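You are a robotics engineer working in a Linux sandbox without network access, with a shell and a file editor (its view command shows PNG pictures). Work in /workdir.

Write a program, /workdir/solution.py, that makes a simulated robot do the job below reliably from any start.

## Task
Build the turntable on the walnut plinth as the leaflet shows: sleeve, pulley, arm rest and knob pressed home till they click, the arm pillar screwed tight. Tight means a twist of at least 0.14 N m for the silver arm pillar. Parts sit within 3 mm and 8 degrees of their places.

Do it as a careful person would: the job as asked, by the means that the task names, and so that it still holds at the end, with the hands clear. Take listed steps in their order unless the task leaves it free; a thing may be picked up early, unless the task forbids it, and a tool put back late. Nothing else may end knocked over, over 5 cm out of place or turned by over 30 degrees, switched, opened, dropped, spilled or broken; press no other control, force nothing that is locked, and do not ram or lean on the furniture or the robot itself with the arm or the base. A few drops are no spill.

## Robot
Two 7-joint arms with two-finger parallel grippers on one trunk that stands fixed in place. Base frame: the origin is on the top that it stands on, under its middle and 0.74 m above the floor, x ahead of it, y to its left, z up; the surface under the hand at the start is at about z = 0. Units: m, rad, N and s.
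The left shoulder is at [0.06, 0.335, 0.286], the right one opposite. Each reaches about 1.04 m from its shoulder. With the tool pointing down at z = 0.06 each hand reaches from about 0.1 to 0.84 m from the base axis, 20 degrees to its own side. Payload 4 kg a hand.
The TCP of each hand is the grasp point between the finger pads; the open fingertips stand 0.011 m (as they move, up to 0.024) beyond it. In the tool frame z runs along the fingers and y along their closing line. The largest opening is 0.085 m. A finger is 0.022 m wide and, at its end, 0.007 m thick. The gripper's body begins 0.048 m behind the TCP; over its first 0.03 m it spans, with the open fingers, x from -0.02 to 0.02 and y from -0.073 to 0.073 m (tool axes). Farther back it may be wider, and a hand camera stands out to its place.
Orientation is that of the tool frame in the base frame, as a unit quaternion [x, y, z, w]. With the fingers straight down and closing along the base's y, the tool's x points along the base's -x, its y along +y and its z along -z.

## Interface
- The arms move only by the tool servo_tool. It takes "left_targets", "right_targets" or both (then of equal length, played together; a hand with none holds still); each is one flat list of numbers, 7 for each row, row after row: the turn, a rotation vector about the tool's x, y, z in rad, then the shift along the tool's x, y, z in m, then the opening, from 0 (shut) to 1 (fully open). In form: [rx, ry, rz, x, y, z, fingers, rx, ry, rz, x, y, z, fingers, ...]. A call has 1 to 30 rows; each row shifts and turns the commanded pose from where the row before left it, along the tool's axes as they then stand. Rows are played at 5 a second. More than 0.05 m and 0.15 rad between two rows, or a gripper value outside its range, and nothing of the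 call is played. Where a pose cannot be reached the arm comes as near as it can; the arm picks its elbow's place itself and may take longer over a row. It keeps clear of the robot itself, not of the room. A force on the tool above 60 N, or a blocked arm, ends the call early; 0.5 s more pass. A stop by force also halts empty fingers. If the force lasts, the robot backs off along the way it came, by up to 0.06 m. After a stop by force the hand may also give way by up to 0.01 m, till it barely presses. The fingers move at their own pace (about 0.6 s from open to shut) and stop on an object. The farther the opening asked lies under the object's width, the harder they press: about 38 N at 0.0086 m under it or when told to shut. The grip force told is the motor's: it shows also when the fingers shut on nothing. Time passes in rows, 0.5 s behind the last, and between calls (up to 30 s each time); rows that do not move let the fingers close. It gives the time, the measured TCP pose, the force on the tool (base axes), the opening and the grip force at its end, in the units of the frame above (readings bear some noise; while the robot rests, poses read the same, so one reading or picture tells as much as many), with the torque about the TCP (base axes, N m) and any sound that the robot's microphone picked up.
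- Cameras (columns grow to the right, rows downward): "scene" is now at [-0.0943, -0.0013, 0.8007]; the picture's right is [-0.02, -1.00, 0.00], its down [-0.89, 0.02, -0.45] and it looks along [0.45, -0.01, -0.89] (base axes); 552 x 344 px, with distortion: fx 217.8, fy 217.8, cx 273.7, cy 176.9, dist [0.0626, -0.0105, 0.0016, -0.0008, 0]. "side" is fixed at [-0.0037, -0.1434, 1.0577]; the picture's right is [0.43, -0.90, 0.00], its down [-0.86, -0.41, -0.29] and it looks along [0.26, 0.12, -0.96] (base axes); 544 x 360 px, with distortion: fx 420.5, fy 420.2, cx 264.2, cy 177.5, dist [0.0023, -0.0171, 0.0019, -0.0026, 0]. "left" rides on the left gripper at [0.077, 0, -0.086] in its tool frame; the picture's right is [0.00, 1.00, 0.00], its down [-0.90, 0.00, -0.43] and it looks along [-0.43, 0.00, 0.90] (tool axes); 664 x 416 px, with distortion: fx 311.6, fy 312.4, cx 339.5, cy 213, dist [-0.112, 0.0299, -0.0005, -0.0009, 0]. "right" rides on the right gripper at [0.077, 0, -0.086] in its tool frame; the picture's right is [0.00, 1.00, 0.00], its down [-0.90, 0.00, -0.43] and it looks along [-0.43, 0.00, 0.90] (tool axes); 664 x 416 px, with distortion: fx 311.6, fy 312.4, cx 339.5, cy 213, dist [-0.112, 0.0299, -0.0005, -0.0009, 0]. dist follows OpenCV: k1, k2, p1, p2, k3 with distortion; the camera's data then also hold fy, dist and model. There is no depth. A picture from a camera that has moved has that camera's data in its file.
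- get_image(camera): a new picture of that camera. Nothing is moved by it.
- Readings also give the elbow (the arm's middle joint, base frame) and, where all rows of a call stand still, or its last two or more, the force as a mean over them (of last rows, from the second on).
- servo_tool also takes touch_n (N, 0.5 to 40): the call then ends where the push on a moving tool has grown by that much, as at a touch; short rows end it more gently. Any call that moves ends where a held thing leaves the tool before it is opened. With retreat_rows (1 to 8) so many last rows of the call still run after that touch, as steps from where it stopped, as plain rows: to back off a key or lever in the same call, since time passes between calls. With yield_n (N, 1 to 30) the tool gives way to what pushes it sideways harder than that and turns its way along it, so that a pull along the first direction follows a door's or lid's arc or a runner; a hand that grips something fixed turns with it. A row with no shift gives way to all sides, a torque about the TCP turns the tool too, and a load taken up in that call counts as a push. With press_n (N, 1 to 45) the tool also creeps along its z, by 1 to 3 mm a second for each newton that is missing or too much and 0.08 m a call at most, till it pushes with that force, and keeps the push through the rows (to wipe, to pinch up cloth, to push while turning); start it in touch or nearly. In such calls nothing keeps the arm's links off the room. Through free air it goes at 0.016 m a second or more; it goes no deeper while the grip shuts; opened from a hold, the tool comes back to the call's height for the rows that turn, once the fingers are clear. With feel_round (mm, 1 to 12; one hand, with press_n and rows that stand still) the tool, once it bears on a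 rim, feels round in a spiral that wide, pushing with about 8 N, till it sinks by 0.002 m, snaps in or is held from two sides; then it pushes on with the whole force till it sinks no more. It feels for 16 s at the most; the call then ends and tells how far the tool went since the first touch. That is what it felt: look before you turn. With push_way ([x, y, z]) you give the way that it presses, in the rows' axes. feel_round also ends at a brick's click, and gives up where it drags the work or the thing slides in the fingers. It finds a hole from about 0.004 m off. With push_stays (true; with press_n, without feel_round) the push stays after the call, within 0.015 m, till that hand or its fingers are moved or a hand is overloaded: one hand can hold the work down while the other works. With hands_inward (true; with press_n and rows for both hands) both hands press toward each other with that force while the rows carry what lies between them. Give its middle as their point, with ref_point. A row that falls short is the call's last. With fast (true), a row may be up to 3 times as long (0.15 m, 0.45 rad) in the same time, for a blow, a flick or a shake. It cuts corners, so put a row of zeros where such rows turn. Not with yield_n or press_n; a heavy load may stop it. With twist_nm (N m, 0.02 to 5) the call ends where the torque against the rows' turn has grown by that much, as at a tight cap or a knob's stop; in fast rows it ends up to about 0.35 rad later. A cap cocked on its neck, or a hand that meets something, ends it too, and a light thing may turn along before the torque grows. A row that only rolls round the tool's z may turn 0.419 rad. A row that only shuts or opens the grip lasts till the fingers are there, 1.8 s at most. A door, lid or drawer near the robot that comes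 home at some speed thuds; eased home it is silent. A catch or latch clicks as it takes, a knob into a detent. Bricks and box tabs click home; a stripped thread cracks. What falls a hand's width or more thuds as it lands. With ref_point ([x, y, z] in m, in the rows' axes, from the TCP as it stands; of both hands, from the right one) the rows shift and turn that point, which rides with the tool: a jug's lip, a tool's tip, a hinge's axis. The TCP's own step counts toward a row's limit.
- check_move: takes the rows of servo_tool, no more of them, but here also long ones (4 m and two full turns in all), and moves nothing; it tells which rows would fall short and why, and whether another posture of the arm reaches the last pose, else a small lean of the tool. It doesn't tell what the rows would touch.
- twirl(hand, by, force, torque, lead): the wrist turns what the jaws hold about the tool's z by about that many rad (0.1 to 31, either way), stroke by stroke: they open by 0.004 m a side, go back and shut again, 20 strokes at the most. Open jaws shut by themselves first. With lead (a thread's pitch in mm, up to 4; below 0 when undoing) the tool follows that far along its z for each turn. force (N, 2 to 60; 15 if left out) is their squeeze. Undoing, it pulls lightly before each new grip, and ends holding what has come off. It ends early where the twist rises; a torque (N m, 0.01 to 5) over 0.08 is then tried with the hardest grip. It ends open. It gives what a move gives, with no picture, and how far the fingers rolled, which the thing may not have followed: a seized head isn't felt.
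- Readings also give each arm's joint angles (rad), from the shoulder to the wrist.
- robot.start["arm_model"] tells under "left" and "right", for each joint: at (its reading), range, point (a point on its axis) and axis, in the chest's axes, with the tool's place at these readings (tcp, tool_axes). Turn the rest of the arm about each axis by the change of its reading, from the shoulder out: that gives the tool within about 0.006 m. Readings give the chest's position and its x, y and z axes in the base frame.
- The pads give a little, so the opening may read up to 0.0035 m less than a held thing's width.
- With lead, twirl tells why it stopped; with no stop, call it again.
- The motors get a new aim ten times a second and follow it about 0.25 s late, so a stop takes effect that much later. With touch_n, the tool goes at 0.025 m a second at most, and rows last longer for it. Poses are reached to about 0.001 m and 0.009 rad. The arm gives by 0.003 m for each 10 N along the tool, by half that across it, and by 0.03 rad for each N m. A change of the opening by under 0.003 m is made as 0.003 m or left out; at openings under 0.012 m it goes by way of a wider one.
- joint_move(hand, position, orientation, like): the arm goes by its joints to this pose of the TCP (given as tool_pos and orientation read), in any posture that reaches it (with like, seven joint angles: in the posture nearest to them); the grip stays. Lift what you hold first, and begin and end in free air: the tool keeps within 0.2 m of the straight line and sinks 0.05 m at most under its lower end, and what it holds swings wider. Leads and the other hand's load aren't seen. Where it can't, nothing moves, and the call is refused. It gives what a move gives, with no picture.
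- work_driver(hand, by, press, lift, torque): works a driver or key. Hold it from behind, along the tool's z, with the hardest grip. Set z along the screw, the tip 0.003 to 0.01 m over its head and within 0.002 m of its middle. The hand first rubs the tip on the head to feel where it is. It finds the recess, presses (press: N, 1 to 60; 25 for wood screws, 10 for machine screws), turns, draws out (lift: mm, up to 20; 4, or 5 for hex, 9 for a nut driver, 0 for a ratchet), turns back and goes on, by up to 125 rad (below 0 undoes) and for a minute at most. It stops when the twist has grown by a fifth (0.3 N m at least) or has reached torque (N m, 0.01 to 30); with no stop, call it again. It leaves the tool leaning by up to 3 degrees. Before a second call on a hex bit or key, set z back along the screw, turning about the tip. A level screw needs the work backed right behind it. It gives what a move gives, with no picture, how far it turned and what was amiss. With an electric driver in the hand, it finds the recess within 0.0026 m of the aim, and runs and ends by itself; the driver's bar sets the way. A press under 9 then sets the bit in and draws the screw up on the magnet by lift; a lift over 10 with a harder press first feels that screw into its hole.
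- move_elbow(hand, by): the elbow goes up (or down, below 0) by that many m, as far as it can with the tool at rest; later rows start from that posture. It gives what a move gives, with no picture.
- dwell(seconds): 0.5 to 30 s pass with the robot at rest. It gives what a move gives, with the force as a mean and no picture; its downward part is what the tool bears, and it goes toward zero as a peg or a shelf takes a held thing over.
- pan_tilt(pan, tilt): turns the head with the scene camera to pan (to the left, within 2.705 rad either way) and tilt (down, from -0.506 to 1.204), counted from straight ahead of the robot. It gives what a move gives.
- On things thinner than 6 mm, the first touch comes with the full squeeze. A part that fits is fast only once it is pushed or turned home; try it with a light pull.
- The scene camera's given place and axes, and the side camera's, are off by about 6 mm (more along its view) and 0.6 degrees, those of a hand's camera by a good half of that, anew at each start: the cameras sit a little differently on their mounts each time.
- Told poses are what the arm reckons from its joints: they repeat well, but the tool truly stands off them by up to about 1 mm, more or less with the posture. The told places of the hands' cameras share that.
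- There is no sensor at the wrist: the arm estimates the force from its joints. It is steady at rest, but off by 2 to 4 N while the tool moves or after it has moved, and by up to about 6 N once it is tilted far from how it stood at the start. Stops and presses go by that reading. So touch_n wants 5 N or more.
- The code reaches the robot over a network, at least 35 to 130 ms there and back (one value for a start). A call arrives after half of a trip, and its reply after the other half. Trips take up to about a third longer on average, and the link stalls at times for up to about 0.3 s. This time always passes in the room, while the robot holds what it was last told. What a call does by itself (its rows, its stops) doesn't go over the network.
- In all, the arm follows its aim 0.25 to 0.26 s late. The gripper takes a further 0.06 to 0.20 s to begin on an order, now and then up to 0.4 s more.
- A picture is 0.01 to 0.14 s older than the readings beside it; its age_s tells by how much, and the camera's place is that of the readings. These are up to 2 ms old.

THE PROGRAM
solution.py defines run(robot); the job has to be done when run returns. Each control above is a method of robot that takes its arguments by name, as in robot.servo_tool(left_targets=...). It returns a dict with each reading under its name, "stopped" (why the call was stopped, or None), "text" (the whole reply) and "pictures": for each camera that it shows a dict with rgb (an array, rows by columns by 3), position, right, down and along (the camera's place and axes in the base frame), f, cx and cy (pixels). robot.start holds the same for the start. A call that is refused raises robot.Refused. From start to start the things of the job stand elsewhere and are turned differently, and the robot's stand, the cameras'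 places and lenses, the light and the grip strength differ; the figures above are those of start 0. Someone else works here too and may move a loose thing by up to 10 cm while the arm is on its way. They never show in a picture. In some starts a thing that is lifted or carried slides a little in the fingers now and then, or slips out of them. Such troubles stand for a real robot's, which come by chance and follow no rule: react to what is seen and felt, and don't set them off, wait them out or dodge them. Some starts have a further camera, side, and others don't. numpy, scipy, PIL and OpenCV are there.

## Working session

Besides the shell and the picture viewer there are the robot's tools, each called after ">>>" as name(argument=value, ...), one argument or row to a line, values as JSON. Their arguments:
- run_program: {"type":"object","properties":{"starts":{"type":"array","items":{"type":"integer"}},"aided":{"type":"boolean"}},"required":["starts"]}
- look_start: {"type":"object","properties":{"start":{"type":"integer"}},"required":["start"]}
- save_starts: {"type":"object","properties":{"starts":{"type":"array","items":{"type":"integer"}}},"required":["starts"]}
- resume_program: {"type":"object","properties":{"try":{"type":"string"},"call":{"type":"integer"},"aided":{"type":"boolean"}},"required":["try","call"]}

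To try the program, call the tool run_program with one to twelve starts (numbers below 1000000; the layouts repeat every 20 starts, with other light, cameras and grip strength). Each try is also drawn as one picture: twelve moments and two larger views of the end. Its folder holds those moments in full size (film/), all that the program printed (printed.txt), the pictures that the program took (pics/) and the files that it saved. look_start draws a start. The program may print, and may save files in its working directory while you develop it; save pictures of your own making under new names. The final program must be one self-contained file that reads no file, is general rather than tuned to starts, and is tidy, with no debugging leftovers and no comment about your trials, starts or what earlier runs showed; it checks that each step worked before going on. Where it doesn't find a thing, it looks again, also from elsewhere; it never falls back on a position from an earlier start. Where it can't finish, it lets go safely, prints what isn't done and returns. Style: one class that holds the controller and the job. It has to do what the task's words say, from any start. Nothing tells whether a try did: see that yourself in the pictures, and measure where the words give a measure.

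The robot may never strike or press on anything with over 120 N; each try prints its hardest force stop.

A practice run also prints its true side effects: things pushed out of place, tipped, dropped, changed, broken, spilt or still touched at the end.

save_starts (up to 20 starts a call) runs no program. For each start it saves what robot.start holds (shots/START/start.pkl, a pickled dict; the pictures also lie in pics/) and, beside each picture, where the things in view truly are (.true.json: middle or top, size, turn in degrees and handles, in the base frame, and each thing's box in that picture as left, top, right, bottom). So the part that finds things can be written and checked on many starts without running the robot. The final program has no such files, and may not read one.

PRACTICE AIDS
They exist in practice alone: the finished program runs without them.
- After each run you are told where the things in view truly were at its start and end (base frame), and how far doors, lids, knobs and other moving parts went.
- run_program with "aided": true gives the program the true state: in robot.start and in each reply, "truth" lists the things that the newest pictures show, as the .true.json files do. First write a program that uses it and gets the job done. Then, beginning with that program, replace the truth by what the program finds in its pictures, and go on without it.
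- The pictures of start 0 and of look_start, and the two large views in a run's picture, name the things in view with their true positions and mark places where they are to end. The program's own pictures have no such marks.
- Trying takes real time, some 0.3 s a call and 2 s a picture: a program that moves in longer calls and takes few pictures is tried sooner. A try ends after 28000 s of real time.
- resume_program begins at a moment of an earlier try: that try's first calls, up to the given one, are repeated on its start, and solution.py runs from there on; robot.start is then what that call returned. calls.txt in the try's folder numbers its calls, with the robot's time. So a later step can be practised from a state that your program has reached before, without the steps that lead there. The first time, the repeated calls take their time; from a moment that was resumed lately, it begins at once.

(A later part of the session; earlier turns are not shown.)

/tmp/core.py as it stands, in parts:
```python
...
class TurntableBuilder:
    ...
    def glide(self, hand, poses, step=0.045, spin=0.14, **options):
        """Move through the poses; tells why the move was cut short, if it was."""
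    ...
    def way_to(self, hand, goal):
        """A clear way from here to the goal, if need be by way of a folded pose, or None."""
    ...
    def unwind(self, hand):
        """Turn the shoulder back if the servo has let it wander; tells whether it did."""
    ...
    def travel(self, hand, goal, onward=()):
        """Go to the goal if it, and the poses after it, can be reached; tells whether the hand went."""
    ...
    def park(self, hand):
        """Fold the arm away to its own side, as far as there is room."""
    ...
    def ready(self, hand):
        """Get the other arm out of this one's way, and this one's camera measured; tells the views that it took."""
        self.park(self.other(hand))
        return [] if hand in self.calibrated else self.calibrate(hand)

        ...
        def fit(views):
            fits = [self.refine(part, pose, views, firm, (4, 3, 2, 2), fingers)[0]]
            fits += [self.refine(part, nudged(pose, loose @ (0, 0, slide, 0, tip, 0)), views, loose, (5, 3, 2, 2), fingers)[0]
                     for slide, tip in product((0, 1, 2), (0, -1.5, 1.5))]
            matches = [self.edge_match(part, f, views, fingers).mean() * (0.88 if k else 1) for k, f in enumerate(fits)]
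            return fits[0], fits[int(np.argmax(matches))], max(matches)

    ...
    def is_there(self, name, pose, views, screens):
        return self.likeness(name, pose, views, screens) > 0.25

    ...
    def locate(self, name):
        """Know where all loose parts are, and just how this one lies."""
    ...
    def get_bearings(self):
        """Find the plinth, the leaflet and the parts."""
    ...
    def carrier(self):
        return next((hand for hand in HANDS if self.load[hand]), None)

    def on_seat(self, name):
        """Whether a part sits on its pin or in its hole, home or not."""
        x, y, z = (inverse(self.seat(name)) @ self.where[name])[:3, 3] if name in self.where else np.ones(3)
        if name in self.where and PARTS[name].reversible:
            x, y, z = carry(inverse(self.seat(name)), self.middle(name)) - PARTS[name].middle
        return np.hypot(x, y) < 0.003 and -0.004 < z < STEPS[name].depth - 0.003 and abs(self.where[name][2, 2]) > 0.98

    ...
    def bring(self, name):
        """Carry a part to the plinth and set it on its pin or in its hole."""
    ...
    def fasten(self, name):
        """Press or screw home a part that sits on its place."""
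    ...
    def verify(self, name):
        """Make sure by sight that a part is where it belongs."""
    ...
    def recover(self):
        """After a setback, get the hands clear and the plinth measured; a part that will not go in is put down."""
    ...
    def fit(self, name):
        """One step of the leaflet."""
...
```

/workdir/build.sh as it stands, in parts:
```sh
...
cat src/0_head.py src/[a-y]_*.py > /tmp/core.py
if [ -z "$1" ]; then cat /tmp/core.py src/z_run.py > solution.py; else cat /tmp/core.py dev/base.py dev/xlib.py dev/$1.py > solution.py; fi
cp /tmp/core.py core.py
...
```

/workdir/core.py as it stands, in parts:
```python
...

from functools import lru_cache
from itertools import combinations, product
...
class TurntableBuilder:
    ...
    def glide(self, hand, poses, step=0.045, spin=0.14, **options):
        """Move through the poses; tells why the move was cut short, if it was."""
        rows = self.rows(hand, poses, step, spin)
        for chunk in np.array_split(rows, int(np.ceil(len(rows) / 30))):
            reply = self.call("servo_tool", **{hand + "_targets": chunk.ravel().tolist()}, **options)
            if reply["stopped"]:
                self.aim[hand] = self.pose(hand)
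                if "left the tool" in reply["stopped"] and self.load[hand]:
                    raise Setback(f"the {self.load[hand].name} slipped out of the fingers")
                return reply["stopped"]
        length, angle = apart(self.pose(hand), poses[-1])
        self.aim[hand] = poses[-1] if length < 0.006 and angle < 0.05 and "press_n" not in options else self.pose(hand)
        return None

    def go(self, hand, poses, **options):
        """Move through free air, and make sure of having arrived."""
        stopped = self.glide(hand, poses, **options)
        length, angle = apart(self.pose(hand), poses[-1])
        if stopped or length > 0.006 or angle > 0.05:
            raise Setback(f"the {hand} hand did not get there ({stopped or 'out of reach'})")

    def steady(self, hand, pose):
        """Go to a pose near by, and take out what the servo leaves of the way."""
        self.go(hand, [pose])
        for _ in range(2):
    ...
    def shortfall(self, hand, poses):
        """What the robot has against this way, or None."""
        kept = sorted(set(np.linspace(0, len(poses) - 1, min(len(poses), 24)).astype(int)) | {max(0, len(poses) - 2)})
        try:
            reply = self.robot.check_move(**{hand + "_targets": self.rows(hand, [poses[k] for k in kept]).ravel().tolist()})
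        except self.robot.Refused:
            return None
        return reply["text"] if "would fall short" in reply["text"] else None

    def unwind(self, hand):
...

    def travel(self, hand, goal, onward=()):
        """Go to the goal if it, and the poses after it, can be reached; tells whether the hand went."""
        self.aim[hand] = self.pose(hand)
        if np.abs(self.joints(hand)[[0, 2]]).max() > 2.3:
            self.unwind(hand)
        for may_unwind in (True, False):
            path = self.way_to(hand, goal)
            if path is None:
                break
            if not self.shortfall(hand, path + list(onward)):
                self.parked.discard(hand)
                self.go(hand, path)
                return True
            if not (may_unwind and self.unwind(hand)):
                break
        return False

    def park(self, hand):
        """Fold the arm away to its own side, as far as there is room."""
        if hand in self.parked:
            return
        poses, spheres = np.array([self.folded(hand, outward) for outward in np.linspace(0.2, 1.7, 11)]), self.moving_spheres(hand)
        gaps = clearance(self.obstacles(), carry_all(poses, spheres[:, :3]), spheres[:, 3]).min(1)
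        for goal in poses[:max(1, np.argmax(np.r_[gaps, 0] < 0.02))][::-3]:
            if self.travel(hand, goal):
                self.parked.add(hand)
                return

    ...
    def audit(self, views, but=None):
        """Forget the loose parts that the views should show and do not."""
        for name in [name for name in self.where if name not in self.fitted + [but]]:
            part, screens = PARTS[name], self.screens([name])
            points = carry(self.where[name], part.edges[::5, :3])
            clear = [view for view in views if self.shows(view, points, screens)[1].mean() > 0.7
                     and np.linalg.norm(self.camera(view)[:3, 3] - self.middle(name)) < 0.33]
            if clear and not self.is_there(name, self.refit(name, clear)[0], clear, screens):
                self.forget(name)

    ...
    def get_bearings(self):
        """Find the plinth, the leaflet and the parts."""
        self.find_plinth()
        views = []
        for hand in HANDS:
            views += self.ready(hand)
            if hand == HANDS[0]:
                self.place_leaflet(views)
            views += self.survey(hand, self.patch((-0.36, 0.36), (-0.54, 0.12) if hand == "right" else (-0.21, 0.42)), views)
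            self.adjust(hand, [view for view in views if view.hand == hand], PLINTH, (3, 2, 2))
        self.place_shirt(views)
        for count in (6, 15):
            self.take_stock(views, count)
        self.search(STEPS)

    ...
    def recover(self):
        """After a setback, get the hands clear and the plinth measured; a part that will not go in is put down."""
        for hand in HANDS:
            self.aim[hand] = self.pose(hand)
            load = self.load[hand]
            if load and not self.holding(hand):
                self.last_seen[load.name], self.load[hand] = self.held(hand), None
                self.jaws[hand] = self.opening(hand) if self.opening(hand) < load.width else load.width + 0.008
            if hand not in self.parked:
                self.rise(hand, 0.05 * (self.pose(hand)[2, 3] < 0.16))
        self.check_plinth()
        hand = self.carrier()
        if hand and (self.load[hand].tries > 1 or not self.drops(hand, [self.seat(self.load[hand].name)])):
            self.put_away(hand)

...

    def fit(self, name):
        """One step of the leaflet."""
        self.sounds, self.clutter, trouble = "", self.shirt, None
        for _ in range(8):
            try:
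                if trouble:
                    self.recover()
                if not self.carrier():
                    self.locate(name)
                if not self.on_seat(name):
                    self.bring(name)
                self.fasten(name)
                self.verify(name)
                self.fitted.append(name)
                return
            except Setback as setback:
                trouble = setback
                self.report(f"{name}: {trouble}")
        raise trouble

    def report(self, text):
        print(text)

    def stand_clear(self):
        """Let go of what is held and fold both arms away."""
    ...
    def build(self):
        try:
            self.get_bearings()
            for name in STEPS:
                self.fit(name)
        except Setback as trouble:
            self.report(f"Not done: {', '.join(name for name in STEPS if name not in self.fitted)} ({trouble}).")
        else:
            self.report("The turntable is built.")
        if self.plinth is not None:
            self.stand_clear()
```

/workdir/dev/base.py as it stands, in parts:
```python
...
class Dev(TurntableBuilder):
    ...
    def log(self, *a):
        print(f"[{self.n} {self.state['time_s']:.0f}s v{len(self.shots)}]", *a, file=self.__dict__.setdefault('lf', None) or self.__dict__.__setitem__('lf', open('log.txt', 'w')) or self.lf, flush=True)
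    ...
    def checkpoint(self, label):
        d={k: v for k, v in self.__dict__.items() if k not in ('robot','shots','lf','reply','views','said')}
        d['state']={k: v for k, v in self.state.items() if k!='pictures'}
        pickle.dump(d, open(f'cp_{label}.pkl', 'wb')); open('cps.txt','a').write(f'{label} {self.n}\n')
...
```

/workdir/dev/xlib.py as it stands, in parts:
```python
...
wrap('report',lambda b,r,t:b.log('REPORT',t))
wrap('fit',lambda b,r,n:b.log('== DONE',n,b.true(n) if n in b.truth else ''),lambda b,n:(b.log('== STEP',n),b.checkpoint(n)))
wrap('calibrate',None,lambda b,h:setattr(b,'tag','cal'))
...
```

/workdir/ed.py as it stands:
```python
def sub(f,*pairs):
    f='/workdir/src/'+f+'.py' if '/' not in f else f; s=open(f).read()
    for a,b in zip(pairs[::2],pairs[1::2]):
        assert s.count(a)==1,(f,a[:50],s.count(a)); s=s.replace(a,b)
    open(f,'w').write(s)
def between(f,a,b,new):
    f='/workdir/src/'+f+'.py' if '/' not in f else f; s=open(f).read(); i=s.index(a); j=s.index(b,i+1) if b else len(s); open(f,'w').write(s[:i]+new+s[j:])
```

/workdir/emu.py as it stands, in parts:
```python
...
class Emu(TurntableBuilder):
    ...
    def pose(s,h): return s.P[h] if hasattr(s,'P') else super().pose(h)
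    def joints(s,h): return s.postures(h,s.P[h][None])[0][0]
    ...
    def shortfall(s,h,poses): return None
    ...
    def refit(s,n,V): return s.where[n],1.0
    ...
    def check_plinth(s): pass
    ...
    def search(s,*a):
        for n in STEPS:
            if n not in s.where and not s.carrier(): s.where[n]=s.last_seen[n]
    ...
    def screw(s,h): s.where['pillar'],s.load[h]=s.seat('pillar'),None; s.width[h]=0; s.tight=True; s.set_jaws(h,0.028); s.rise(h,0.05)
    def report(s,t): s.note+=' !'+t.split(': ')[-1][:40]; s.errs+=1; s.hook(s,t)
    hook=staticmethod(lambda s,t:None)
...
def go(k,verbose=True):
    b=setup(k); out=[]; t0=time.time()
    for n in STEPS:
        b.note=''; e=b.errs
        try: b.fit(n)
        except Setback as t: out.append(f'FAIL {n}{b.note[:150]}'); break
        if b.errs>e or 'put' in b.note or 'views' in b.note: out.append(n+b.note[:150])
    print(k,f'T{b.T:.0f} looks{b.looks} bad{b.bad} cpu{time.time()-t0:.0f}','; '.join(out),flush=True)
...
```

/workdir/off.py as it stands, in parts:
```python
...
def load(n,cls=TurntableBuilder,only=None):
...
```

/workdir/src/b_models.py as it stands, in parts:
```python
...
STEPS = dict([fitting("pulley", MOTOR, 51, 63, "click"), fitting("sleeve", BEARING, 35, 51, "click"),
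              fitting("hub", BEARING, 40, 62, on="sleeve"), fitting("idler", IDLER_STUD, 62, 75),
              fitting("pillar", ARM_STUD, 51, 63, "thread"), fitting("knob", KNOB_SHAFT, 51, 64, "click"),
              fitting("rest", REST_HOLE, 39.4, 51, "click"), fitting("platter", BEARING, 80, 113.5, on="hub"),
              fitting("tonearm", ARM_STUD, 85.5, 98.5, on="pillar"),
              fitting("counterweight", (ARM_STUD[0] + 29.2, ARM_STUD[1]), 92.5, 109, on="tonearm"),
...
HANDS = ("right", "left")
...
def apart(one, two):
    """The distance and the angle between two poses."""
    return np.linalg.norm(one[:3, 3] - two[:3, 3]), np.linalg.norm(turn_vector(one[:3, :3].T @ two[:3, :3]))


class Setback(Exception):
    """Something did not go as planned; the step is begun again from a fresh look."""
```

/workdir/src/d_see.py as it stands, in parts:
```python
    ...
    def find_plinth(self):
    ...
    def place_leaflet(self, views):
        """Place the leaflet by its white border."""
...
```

```bash
cd /workdir
cat > an.sh <<'E'
#!/bin/bash
for d in /workdir/runs/$(printf %03d $1)_start${2:-*}; do echo "-- ${d##*/}"; grep -E "side view|REPORT|short|MOVED|NOTE|GONE|False|LOGERR|Error|feel|servo_tool|search" $d/log.txt | grep -v "heard: snap$\|unwind\|is built" | sed -E 's/ +/ /g; s/\[ /[/g; s/^\[[0-9]+ [0-9]+s /[/; s/row [0-9, ]+ \(/(/' | cut -c1-${W:-110}; done
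E
chmod +x an.sh; ./an.sh 23; cat runs/023_start44/log.txt | cut -c1-200; tail -4 runs/023_start44/calls.txt | cut -c1-200; python3 - <<'E'
import pickle,numpy as np
np.set_printoptions(precision=2,suppress=True)
d=pickle.load(open('/workdir/runs/023_start44/dump.pkl','rb'))
for s in d['shots'][-8:]: print(s['hand'],s['n'],s['tool'][:3,3],s['q'])
print(d['start']['left_joint angles'],d['start']['left_tool_pos'],d['start']['arm_model']['left']['range'])
E
```

```text
-- 023_start42
[v27] MOVED rest [-3. 81. 0.] 90
[v29] there rest False -0.1 err[6.6 -79. -0.3] tilt90/90
[v29] search ['rest']
[v35] side view True
[v55] servo_tool l [34.5 62.4 62. ] F [-0.9, 0.7, 1.2] w 0.0358 the left tool went since the first touch: [-0.
[v88] MOVED tonearm [1. 0. 2.] 2
[v88] MOVED tonearm [-1. 0. -2.] 0
-- 023_start44
[v19] REPORT Not done: pulley, sleeve, hub, idler, pillar, knob, rest, platter, tonearm, counterweight, adapte
-- 023_start45
[v24] short left hand would fall short: (row 1: joint 6 at its end (1 is at the shoulder); short by 0.004 m an
[v24] short left hand would fall short: (row 1: joint 6 at its end (1 is at the shoulder); short by 0.005 m an
[v24] short left hand would fall short: (row 1: joint 6 at its end (1 is at the shoulder); short by 0.005 m an
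[v24] short left hand would fall short: (row 1: joint 6 at its end (1 is at the shoulder); short by 0.005 m an
[v24] short left hand would fall short: (row 1: joint 6 at its end (1 is at the shoulder); short by 0.005 m an
[v24] short left hand would fall short: (row 1: joint 6 at its end (1 is at the shoulder); short by 0.005 m an
[v24] short left hand would fall short: (row 1: joint 6 at its end (1 is at the shoulder); short by 0.005 m an
[v24] short left hand would fall short: (row 1: joint 6 at its end (1 is at the shoulder); short by 0.005 m an
[v27] MOVED rest [1. 2. 0.] 90
[v35] side view True
[v35] servo_tool l [7.8 27.9 36.6] F [-2.2, -1.3, 2.1] w 0.0276 the left tool went since the first touch: [-0.
[v60] side view True
[v83] MOVED tonearm [1. 0. 2.] 2
[v83] MOVED tonearm [0. 0. -2.] 0
-- 023_start46
[v44] there rest False 0.19 err[2.8 0.2 -0.3] tilt90/89
[v44] search ['rest']
-- 023_start47
[v33] servo_tool l [7.8 26.3 36.4] F [-1.0, -1.0, 2.0] w 0.0266 the left tool went since the first touch: [0.0
[v44] servo_tool l [34.5 62.8 62. ] F [-0.6, 0.5, 2.9] w 0.0359 the left tool went since the first touch: [-0.
[v55] side view True
-- 023_start48
[v37] side view True
[v37] NOTE servo_tool heard: snap | stopped in (left hand): touch
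[v47] servo_tool l [35.1 62.8 62.1] F [-0.9, -1.2, 2.1] w 0.0356 the left tool went since the first touch: [-0
[v57] NOTE servo_tool heard: snap | stopped in (left hand): touch
[v79] MOVED tonearm [1. 1. 4.] 4
[v79] MOVED tonearm [-1. -1. -4.] 0
[8 20s v1] unwind True [ 2.67 -0.43  1.86  1.76  0.07  1.17  1.31] [ 0.47  0.21 -0.01  1.73 -0.37  1.24  1.74]
[46 68s v13] survey right 9
[69 110s v19] REPORT Not done: pulley, sleeve, hub, idler, pillar, knob, rest, platter, tonearm, counterweight, adapter, weight (the left hand did not get there (out of reach)).
[71 115s v19] real 104
68 105.1 s check_move
69 110.2 s servo_tool
70 110.3 s check_move
71 115.0 s servo_tool
right 43 [-0.   -0.54  0.24] [-0.77 -0.28  0.86  2.23  0.24  1.1  -1.34]
right 46 [ 0.27 -0.45  0.21] [-0.1   0.04  0.05  2.23  0.35  1.   -2.11]
left 51 [0.32 0.12 0.29] [ 0.1   0.07 -0.27  1.91 -0.36  1.16  1.61]
left 54 [0.28 0.13 0.22] [ 0.31  0.03 -0.51  2.15  0.12  0.84  2.5 ]
left 57 [0.37 0.04 0.29] [ 0.64  0.39 -0.08  1.42 -0.04  1.46 -0.46]
left 60 [ 0.3  -0.02  0.22] [ 1.21  0.4   0.21  1.65  0.06  1.16 -2.09]
left 64 [ 0.09 -0.18  0.21] [ 1.42  0.44 -0.29  1.71  0.43  0.83 -0.96]
left 67 [0.   0.18 0.24] [ 0.95 -0.4  -0.63  2.3  -0.25  1.18 -0.47]
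[-1.199, 0.007, 0.52, 2.161, -0.009, 0.972, 0.026] [0.0251, 0.5973, 0.2206] [[-3.05433, 3.05433], [-2.19911, 2.19911], [-3.05433, 3.05433], [0.03491, 2.53073], [-3.05433, 3.05433], [-2.04204, 2.04204], [-3.05433, 3.05433]]
```

```bash
cd /workdir; grep -n "v24\]" runs/023_start45/log.txt | sed -n '14,22p;28,40p' | cut -c1-230; grep -B3 -A8 "rest False" runs/023_start46/log.txt | cut -c1-130
```

```text
15:[83 113s v24] finds pulley 24 0.74/1 0.38/240 0.23/95
16:[83 113s v24] finds rest 24 0.96/0 0.24/571 0.12/304
17:[83 113s v24] finds pillar 24 0.92/1 0.11/338 0.03/301
18:[83 113s v24] stock missing []
19:[83 113s v24] stock missing []
20:[83 113s v24] == STEP pulley
21:[84 113s v24] short left hand would fall short: row 1 (row 1: joint 6 at its end (1 is at the shoulder); short by 0.005 m and 0.0 rad; another posture of the arm reaches the last pose)
22:[84 113s v24] unwind False [-0.12  0.93  0.02  0.65 -0.15  1.83  2.65] [-0.12  0.93  0.02  0.65 -0.15  1.83  2.65]
23:[85 113s v24] short left hand would fall short: row 1 (row 1: joint 6 at its end (1 is at the shoulder); short by 0.005 m and 0.0 rad; another posture of the arm reaches the last pose)
29:[88 113s v24] short left hand would fall short: row 1 (row 1: joint 6 at its end (1 is at the shoulder); short by 0.005 m and 0.0 rad; another posture of the arm reaches the last pose)
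30:[88 113s v24] unwind False [-0.12  0.93  0.02  0.65 -0.15  1.83  2.65] [-0.12  0.93  0.02  0.65 -0.15  1.83  2.65]
31:[89 113s v24] short left hand would fall short: row 1 (row 1: joint 6 at its end (1 is at the shoulder); short by 0.005 m and 0.0 rad; another posture of the arm reaches the last pose)
32:[89 113s v24] unwind False [-0.12  0.93  0.02  0.65 -0.15  1.83  2.65] [-0.12  0.93  0.02  0.65 -0.15  1.83  2.65]
[182 278s v42] verify hub [ 7.5 27.1 40.9] err[-0.4 -1.1  0.7] tilt0/0
[182 278s v42] == DONE hub hub [ 7.9  28.13 77.  ] z[ 40. 114.] tilt0 yaw128.0
[182 278s v42] == STEP idler
[188 285s v44] there rest False 0.19 err[ 2.8  0.2 -0.3] tilt90/89
[188 285s v44] inspect idler 1.17 err[-0.4  0.   0. ] tilt0/0
[188 285s v44] search ['rest']
[195 292s v46] survey left 2
[205 308s v48] survey right 2
[205 308s v48] finds rest 4 0.50/1 0.33/189 0.32/232
[211 335s v50] inspect rest 0.65 err[-0.3 -0.2 -0.3] tilt90/89
[211 335s v50] stock missing []
[216 352s v50] plan idler 6 l3.2/0>-0 [ 0.   0.  19.2] 51
```

```bash
cd /workdir; python3 - <<'E'
from ed import *
sub('0_head',"from functools","import re\nfrom functools")
sub('c_move','''        stopped = self.glide(hand, poses, **options)
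        length, angle = apart(self.pose(hand), poses[-1])
        if stopped or length > 0.006 or angle > 0.05:
            raise Setback(f"the {hand} hand did not get there ({stopped or 'out of reach'})")
''','''        stopped = self.glide(hand, poses, **options)
        if stopped or not self.arrived(hand, poses[-1]):
            raise Setback(f"the {hand} hand did not get there ({stopped or 'out of reach'})")

    def arrived(self, hand, pose):
        length, angle = apart(self.pose(hand), pose)
        return length < 0.006 and angle < 0.05
''','''        length, angle = apart(self.pose(hand), poses[-1])
        self.aim[hand] = poses[-1] if length < 0.006 and angle < 0.05 and "press_n" not in options else self.pose(hand)
''','''        self.aim[hand] = poses[-1] if self.arrived(hand, poses[-1]) and "press_n" not in options else self.pose(hand)
''','''        return reply["text"] if "would fall short" in reply["text"] else None
''','''        slight = re.search(r"fall short: row [12](, [23])? \\(row \\d: joint \\d at its end .*short by 0\\.00", reply["text"])
        return reply["text"] if "would fall short" in reply["text"] and not (slight and len(kept) > 5) else None
''','"""What the robot has against this way, or None."""','"""What the robot has against this way, or None; a slight miss at its very start does not count."""')
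between('c_move','    def travel(','    def park(','''    def travel(self, hand, goal, onward=()):
        """Go to the goal if it, and the poses after it, can be reached; tells whether the hand went."""
        self.aim[hand] = self.pose(hand)
        if np.abs(self.joints(hand)[[0, 2]]).max() > 2.3:
            self.unwind(hand)
        for _ in range(3):
            path = self.way_to(hand, goal)
            if path is None:
                break
            if self.shortfall(hand, path + list(onward)):
                if self.unwind(hand):
                    continue
                break
            self.parked.discard(hand)
            stopped = self.glide(hand, path)
            if stopped:
                raise Setback(f"the {hand} hand was held up ({stopped})")
            if self.arrived(hand, goal):
                return True
            self.unwind(hand)
        return False

''')
sub('h_track','''            if clear and not self.is_there(name, self.refit(name, clear)[0], clear, screens):
''','''            if clear and not (self.is_there(name, self.where[name], clear, screens)
                              or self.is_there(name, self.refit(name, clear)[0], clear, screens)):
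''')
between('i_job','    def fit(self, name):','    def report(','''    def fit(self, name):
        """One step of the leaflet."""
        if not self.carrier():
            self.locate(name)
        if not self.on_seat(name):
            self.bring(name)
        self.fasten(name)
        self.verify(name)
        self.fitted.append(name)

    def persist(self, task, *arguments):
        """Do a task, and after a setback take it up again, a few times."""
        self.sounds, self.clutter, trouble = "", self.shirt, None
        for _ in range(8):
            try:
                if trouble:
                    self.recover()
                return task(*arguments)
            except Setback as setback:
                trouble = setback
                self.report(f"Setback: {trouble}.")
        raise trouble

''')
sub('i_job','''            self.get_bearings()
            for name in STEPS:
                self.fit(name)
''','''            self.persist(self.get_bearings)
            for name in STEPS:
                self.persist(self.fit, name)
''','''        self.check_plinth()
        hand = self.carrier()''','''        if self.calibrated:
            self.check_plinth()
        hand = self.carrier()''','''        self.find_plinth()
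        views = []
        for hand in HANDS:
            views += self.ready(hand)
            if hand == HANDS[0]:
                self.place_leaflet(views)
''','''        self.calibrated.clear()
        self.find_plinth()
        views = []
        for hand in HANDS:
            views += self.ready(hand)
            if hand == HANDS[0]:
                self.place_leaflet(views)
''')
sub('dev/xlib.py',"lambda b,n:(b.log('== STEP',n),b.checkpoint(n)))","None)\nwrap('persist',None,lambda b,t,*a:a and a[0] not in b.fitted and (b.log('== STEP',a[0]),b.checkpoint(a[0])))")
sub('./emu.py',"try: b.fit(n)","try: b.persist(b.fit,n)")
sub('./drop.py',"try: b.fit(n)","try: b.persist(b.fit,n)")
E
grep -n "def find_plinth" -A12 src/d_see.py | head -3; grep -h "side view True" -A1 runs/02[13]*/log.txt | grep inhand | sed -E 's/ +/ /g; s/\[ /[/g' | cut -c1-110; grep -h -A1 "side view False" runs/02[13]*/log.txt | grep inhand | sed -E 's/ +/ /g; s/\[ /[/g' | cut -c1-110; grep -h -B4 "idler\b.*XX\|servo_tool l \[3[45]" runs/023_start42/log.txt | cut -c1-250
```

```text
136:    def find_plinth(self):
137-        score, pose = self.glimpse_plinth(self.robot.start["pictures"]["scene"])
138-        for pan in (0, -0.6, 0.6):
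[127 235s v36] inhand [-0.1 -0.4 0. ] [-0. 0.7 -0.1] 0.53 err[0.1 -0. -0.4] tilt1/180
[356 699s v70] inhand [0.1 -0.3 0.4] [1.5 1.2 -0.8] 0.22 err[0.7 -0.5 -0.5] tilt1/1
[255 401s v55] inhand [-0. 0.2 -0. ] [0. 0.1 -0. ] 0.42 err[-0.6 1.4 -0.7] tilt0/1
[269 462s v55] drift [-0.6  0.3  0. ] 0.83
[269 462s v55] inhand [0.3 0.5 0.2] [ 0.   1.2 -0. ] 0.46 err[-0.6  0.3 -0.1] tilt1/0
[273 467s v55] lower22.4/6 l [34.4 63.7 73.7] F [-1.9, -0.4, 1.3] w 0.0358 stopped in row 4 (left hand): touch
[274 468s v55] lower16.7/8 l [35.  63.3 73.7] F [-1.1, -0.3, 1.3] w 0.0358 stopped in row 3 (left hand): touch
[275 472s v55] servo_tool l [34.5 62.4 62. ] F [-0.9, 0.7, 1.2] w 0.0358 the left tool went since the first touch: [-0.0001, -0.0005, -0.0115] | stopped in row 3 (left hand): it sank and bears again, or is held from two sides
```

```bash
cd /workdir && ls && wc -l src/*.py dev/*.py
```

```text
__pycache__
all.pkl
an.sh
bench.py
build.sh
cams003.pkl
colours.pkl
core.py
dev
drop.py
e0.txt
e1.txt
ed.py
emu.py
fits008.pkl
lg.sh
lib0.py
m1.py
m2.py
m3.py
match.py
meas.py
off.py
old
pics
rb.py
rest_set.pkl
resume.sh
rq.py
rt.py
runs
rv.py
shots
show.py
solution.py
src
start0
t1.py
t10.py
t11.py
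t12.py
t13.py
t14.py
t15.py
t16.py
t17.py
t18.py
t2.py
t20.py
t3.py
t4.py
t5.py
t6.py
t7.py
t8.py
t9.py
v
vz.py
    12 src/0_head.py
   264 src/a_geo.py
   303 src/b_models.py
   327 src/c_move.py
   275 src/d_see.py
   299 src/e_find.py
   133 src/f_plan.py
   268 src/g_hands.py
   189 src/h_track.py
   167 src/i_job.py
     4 src/z_run.py
     3 dev/a1.py
    53 dev/base.py
    17 dev/x1.py
    57 dev/xlib.py
  2371 total
```

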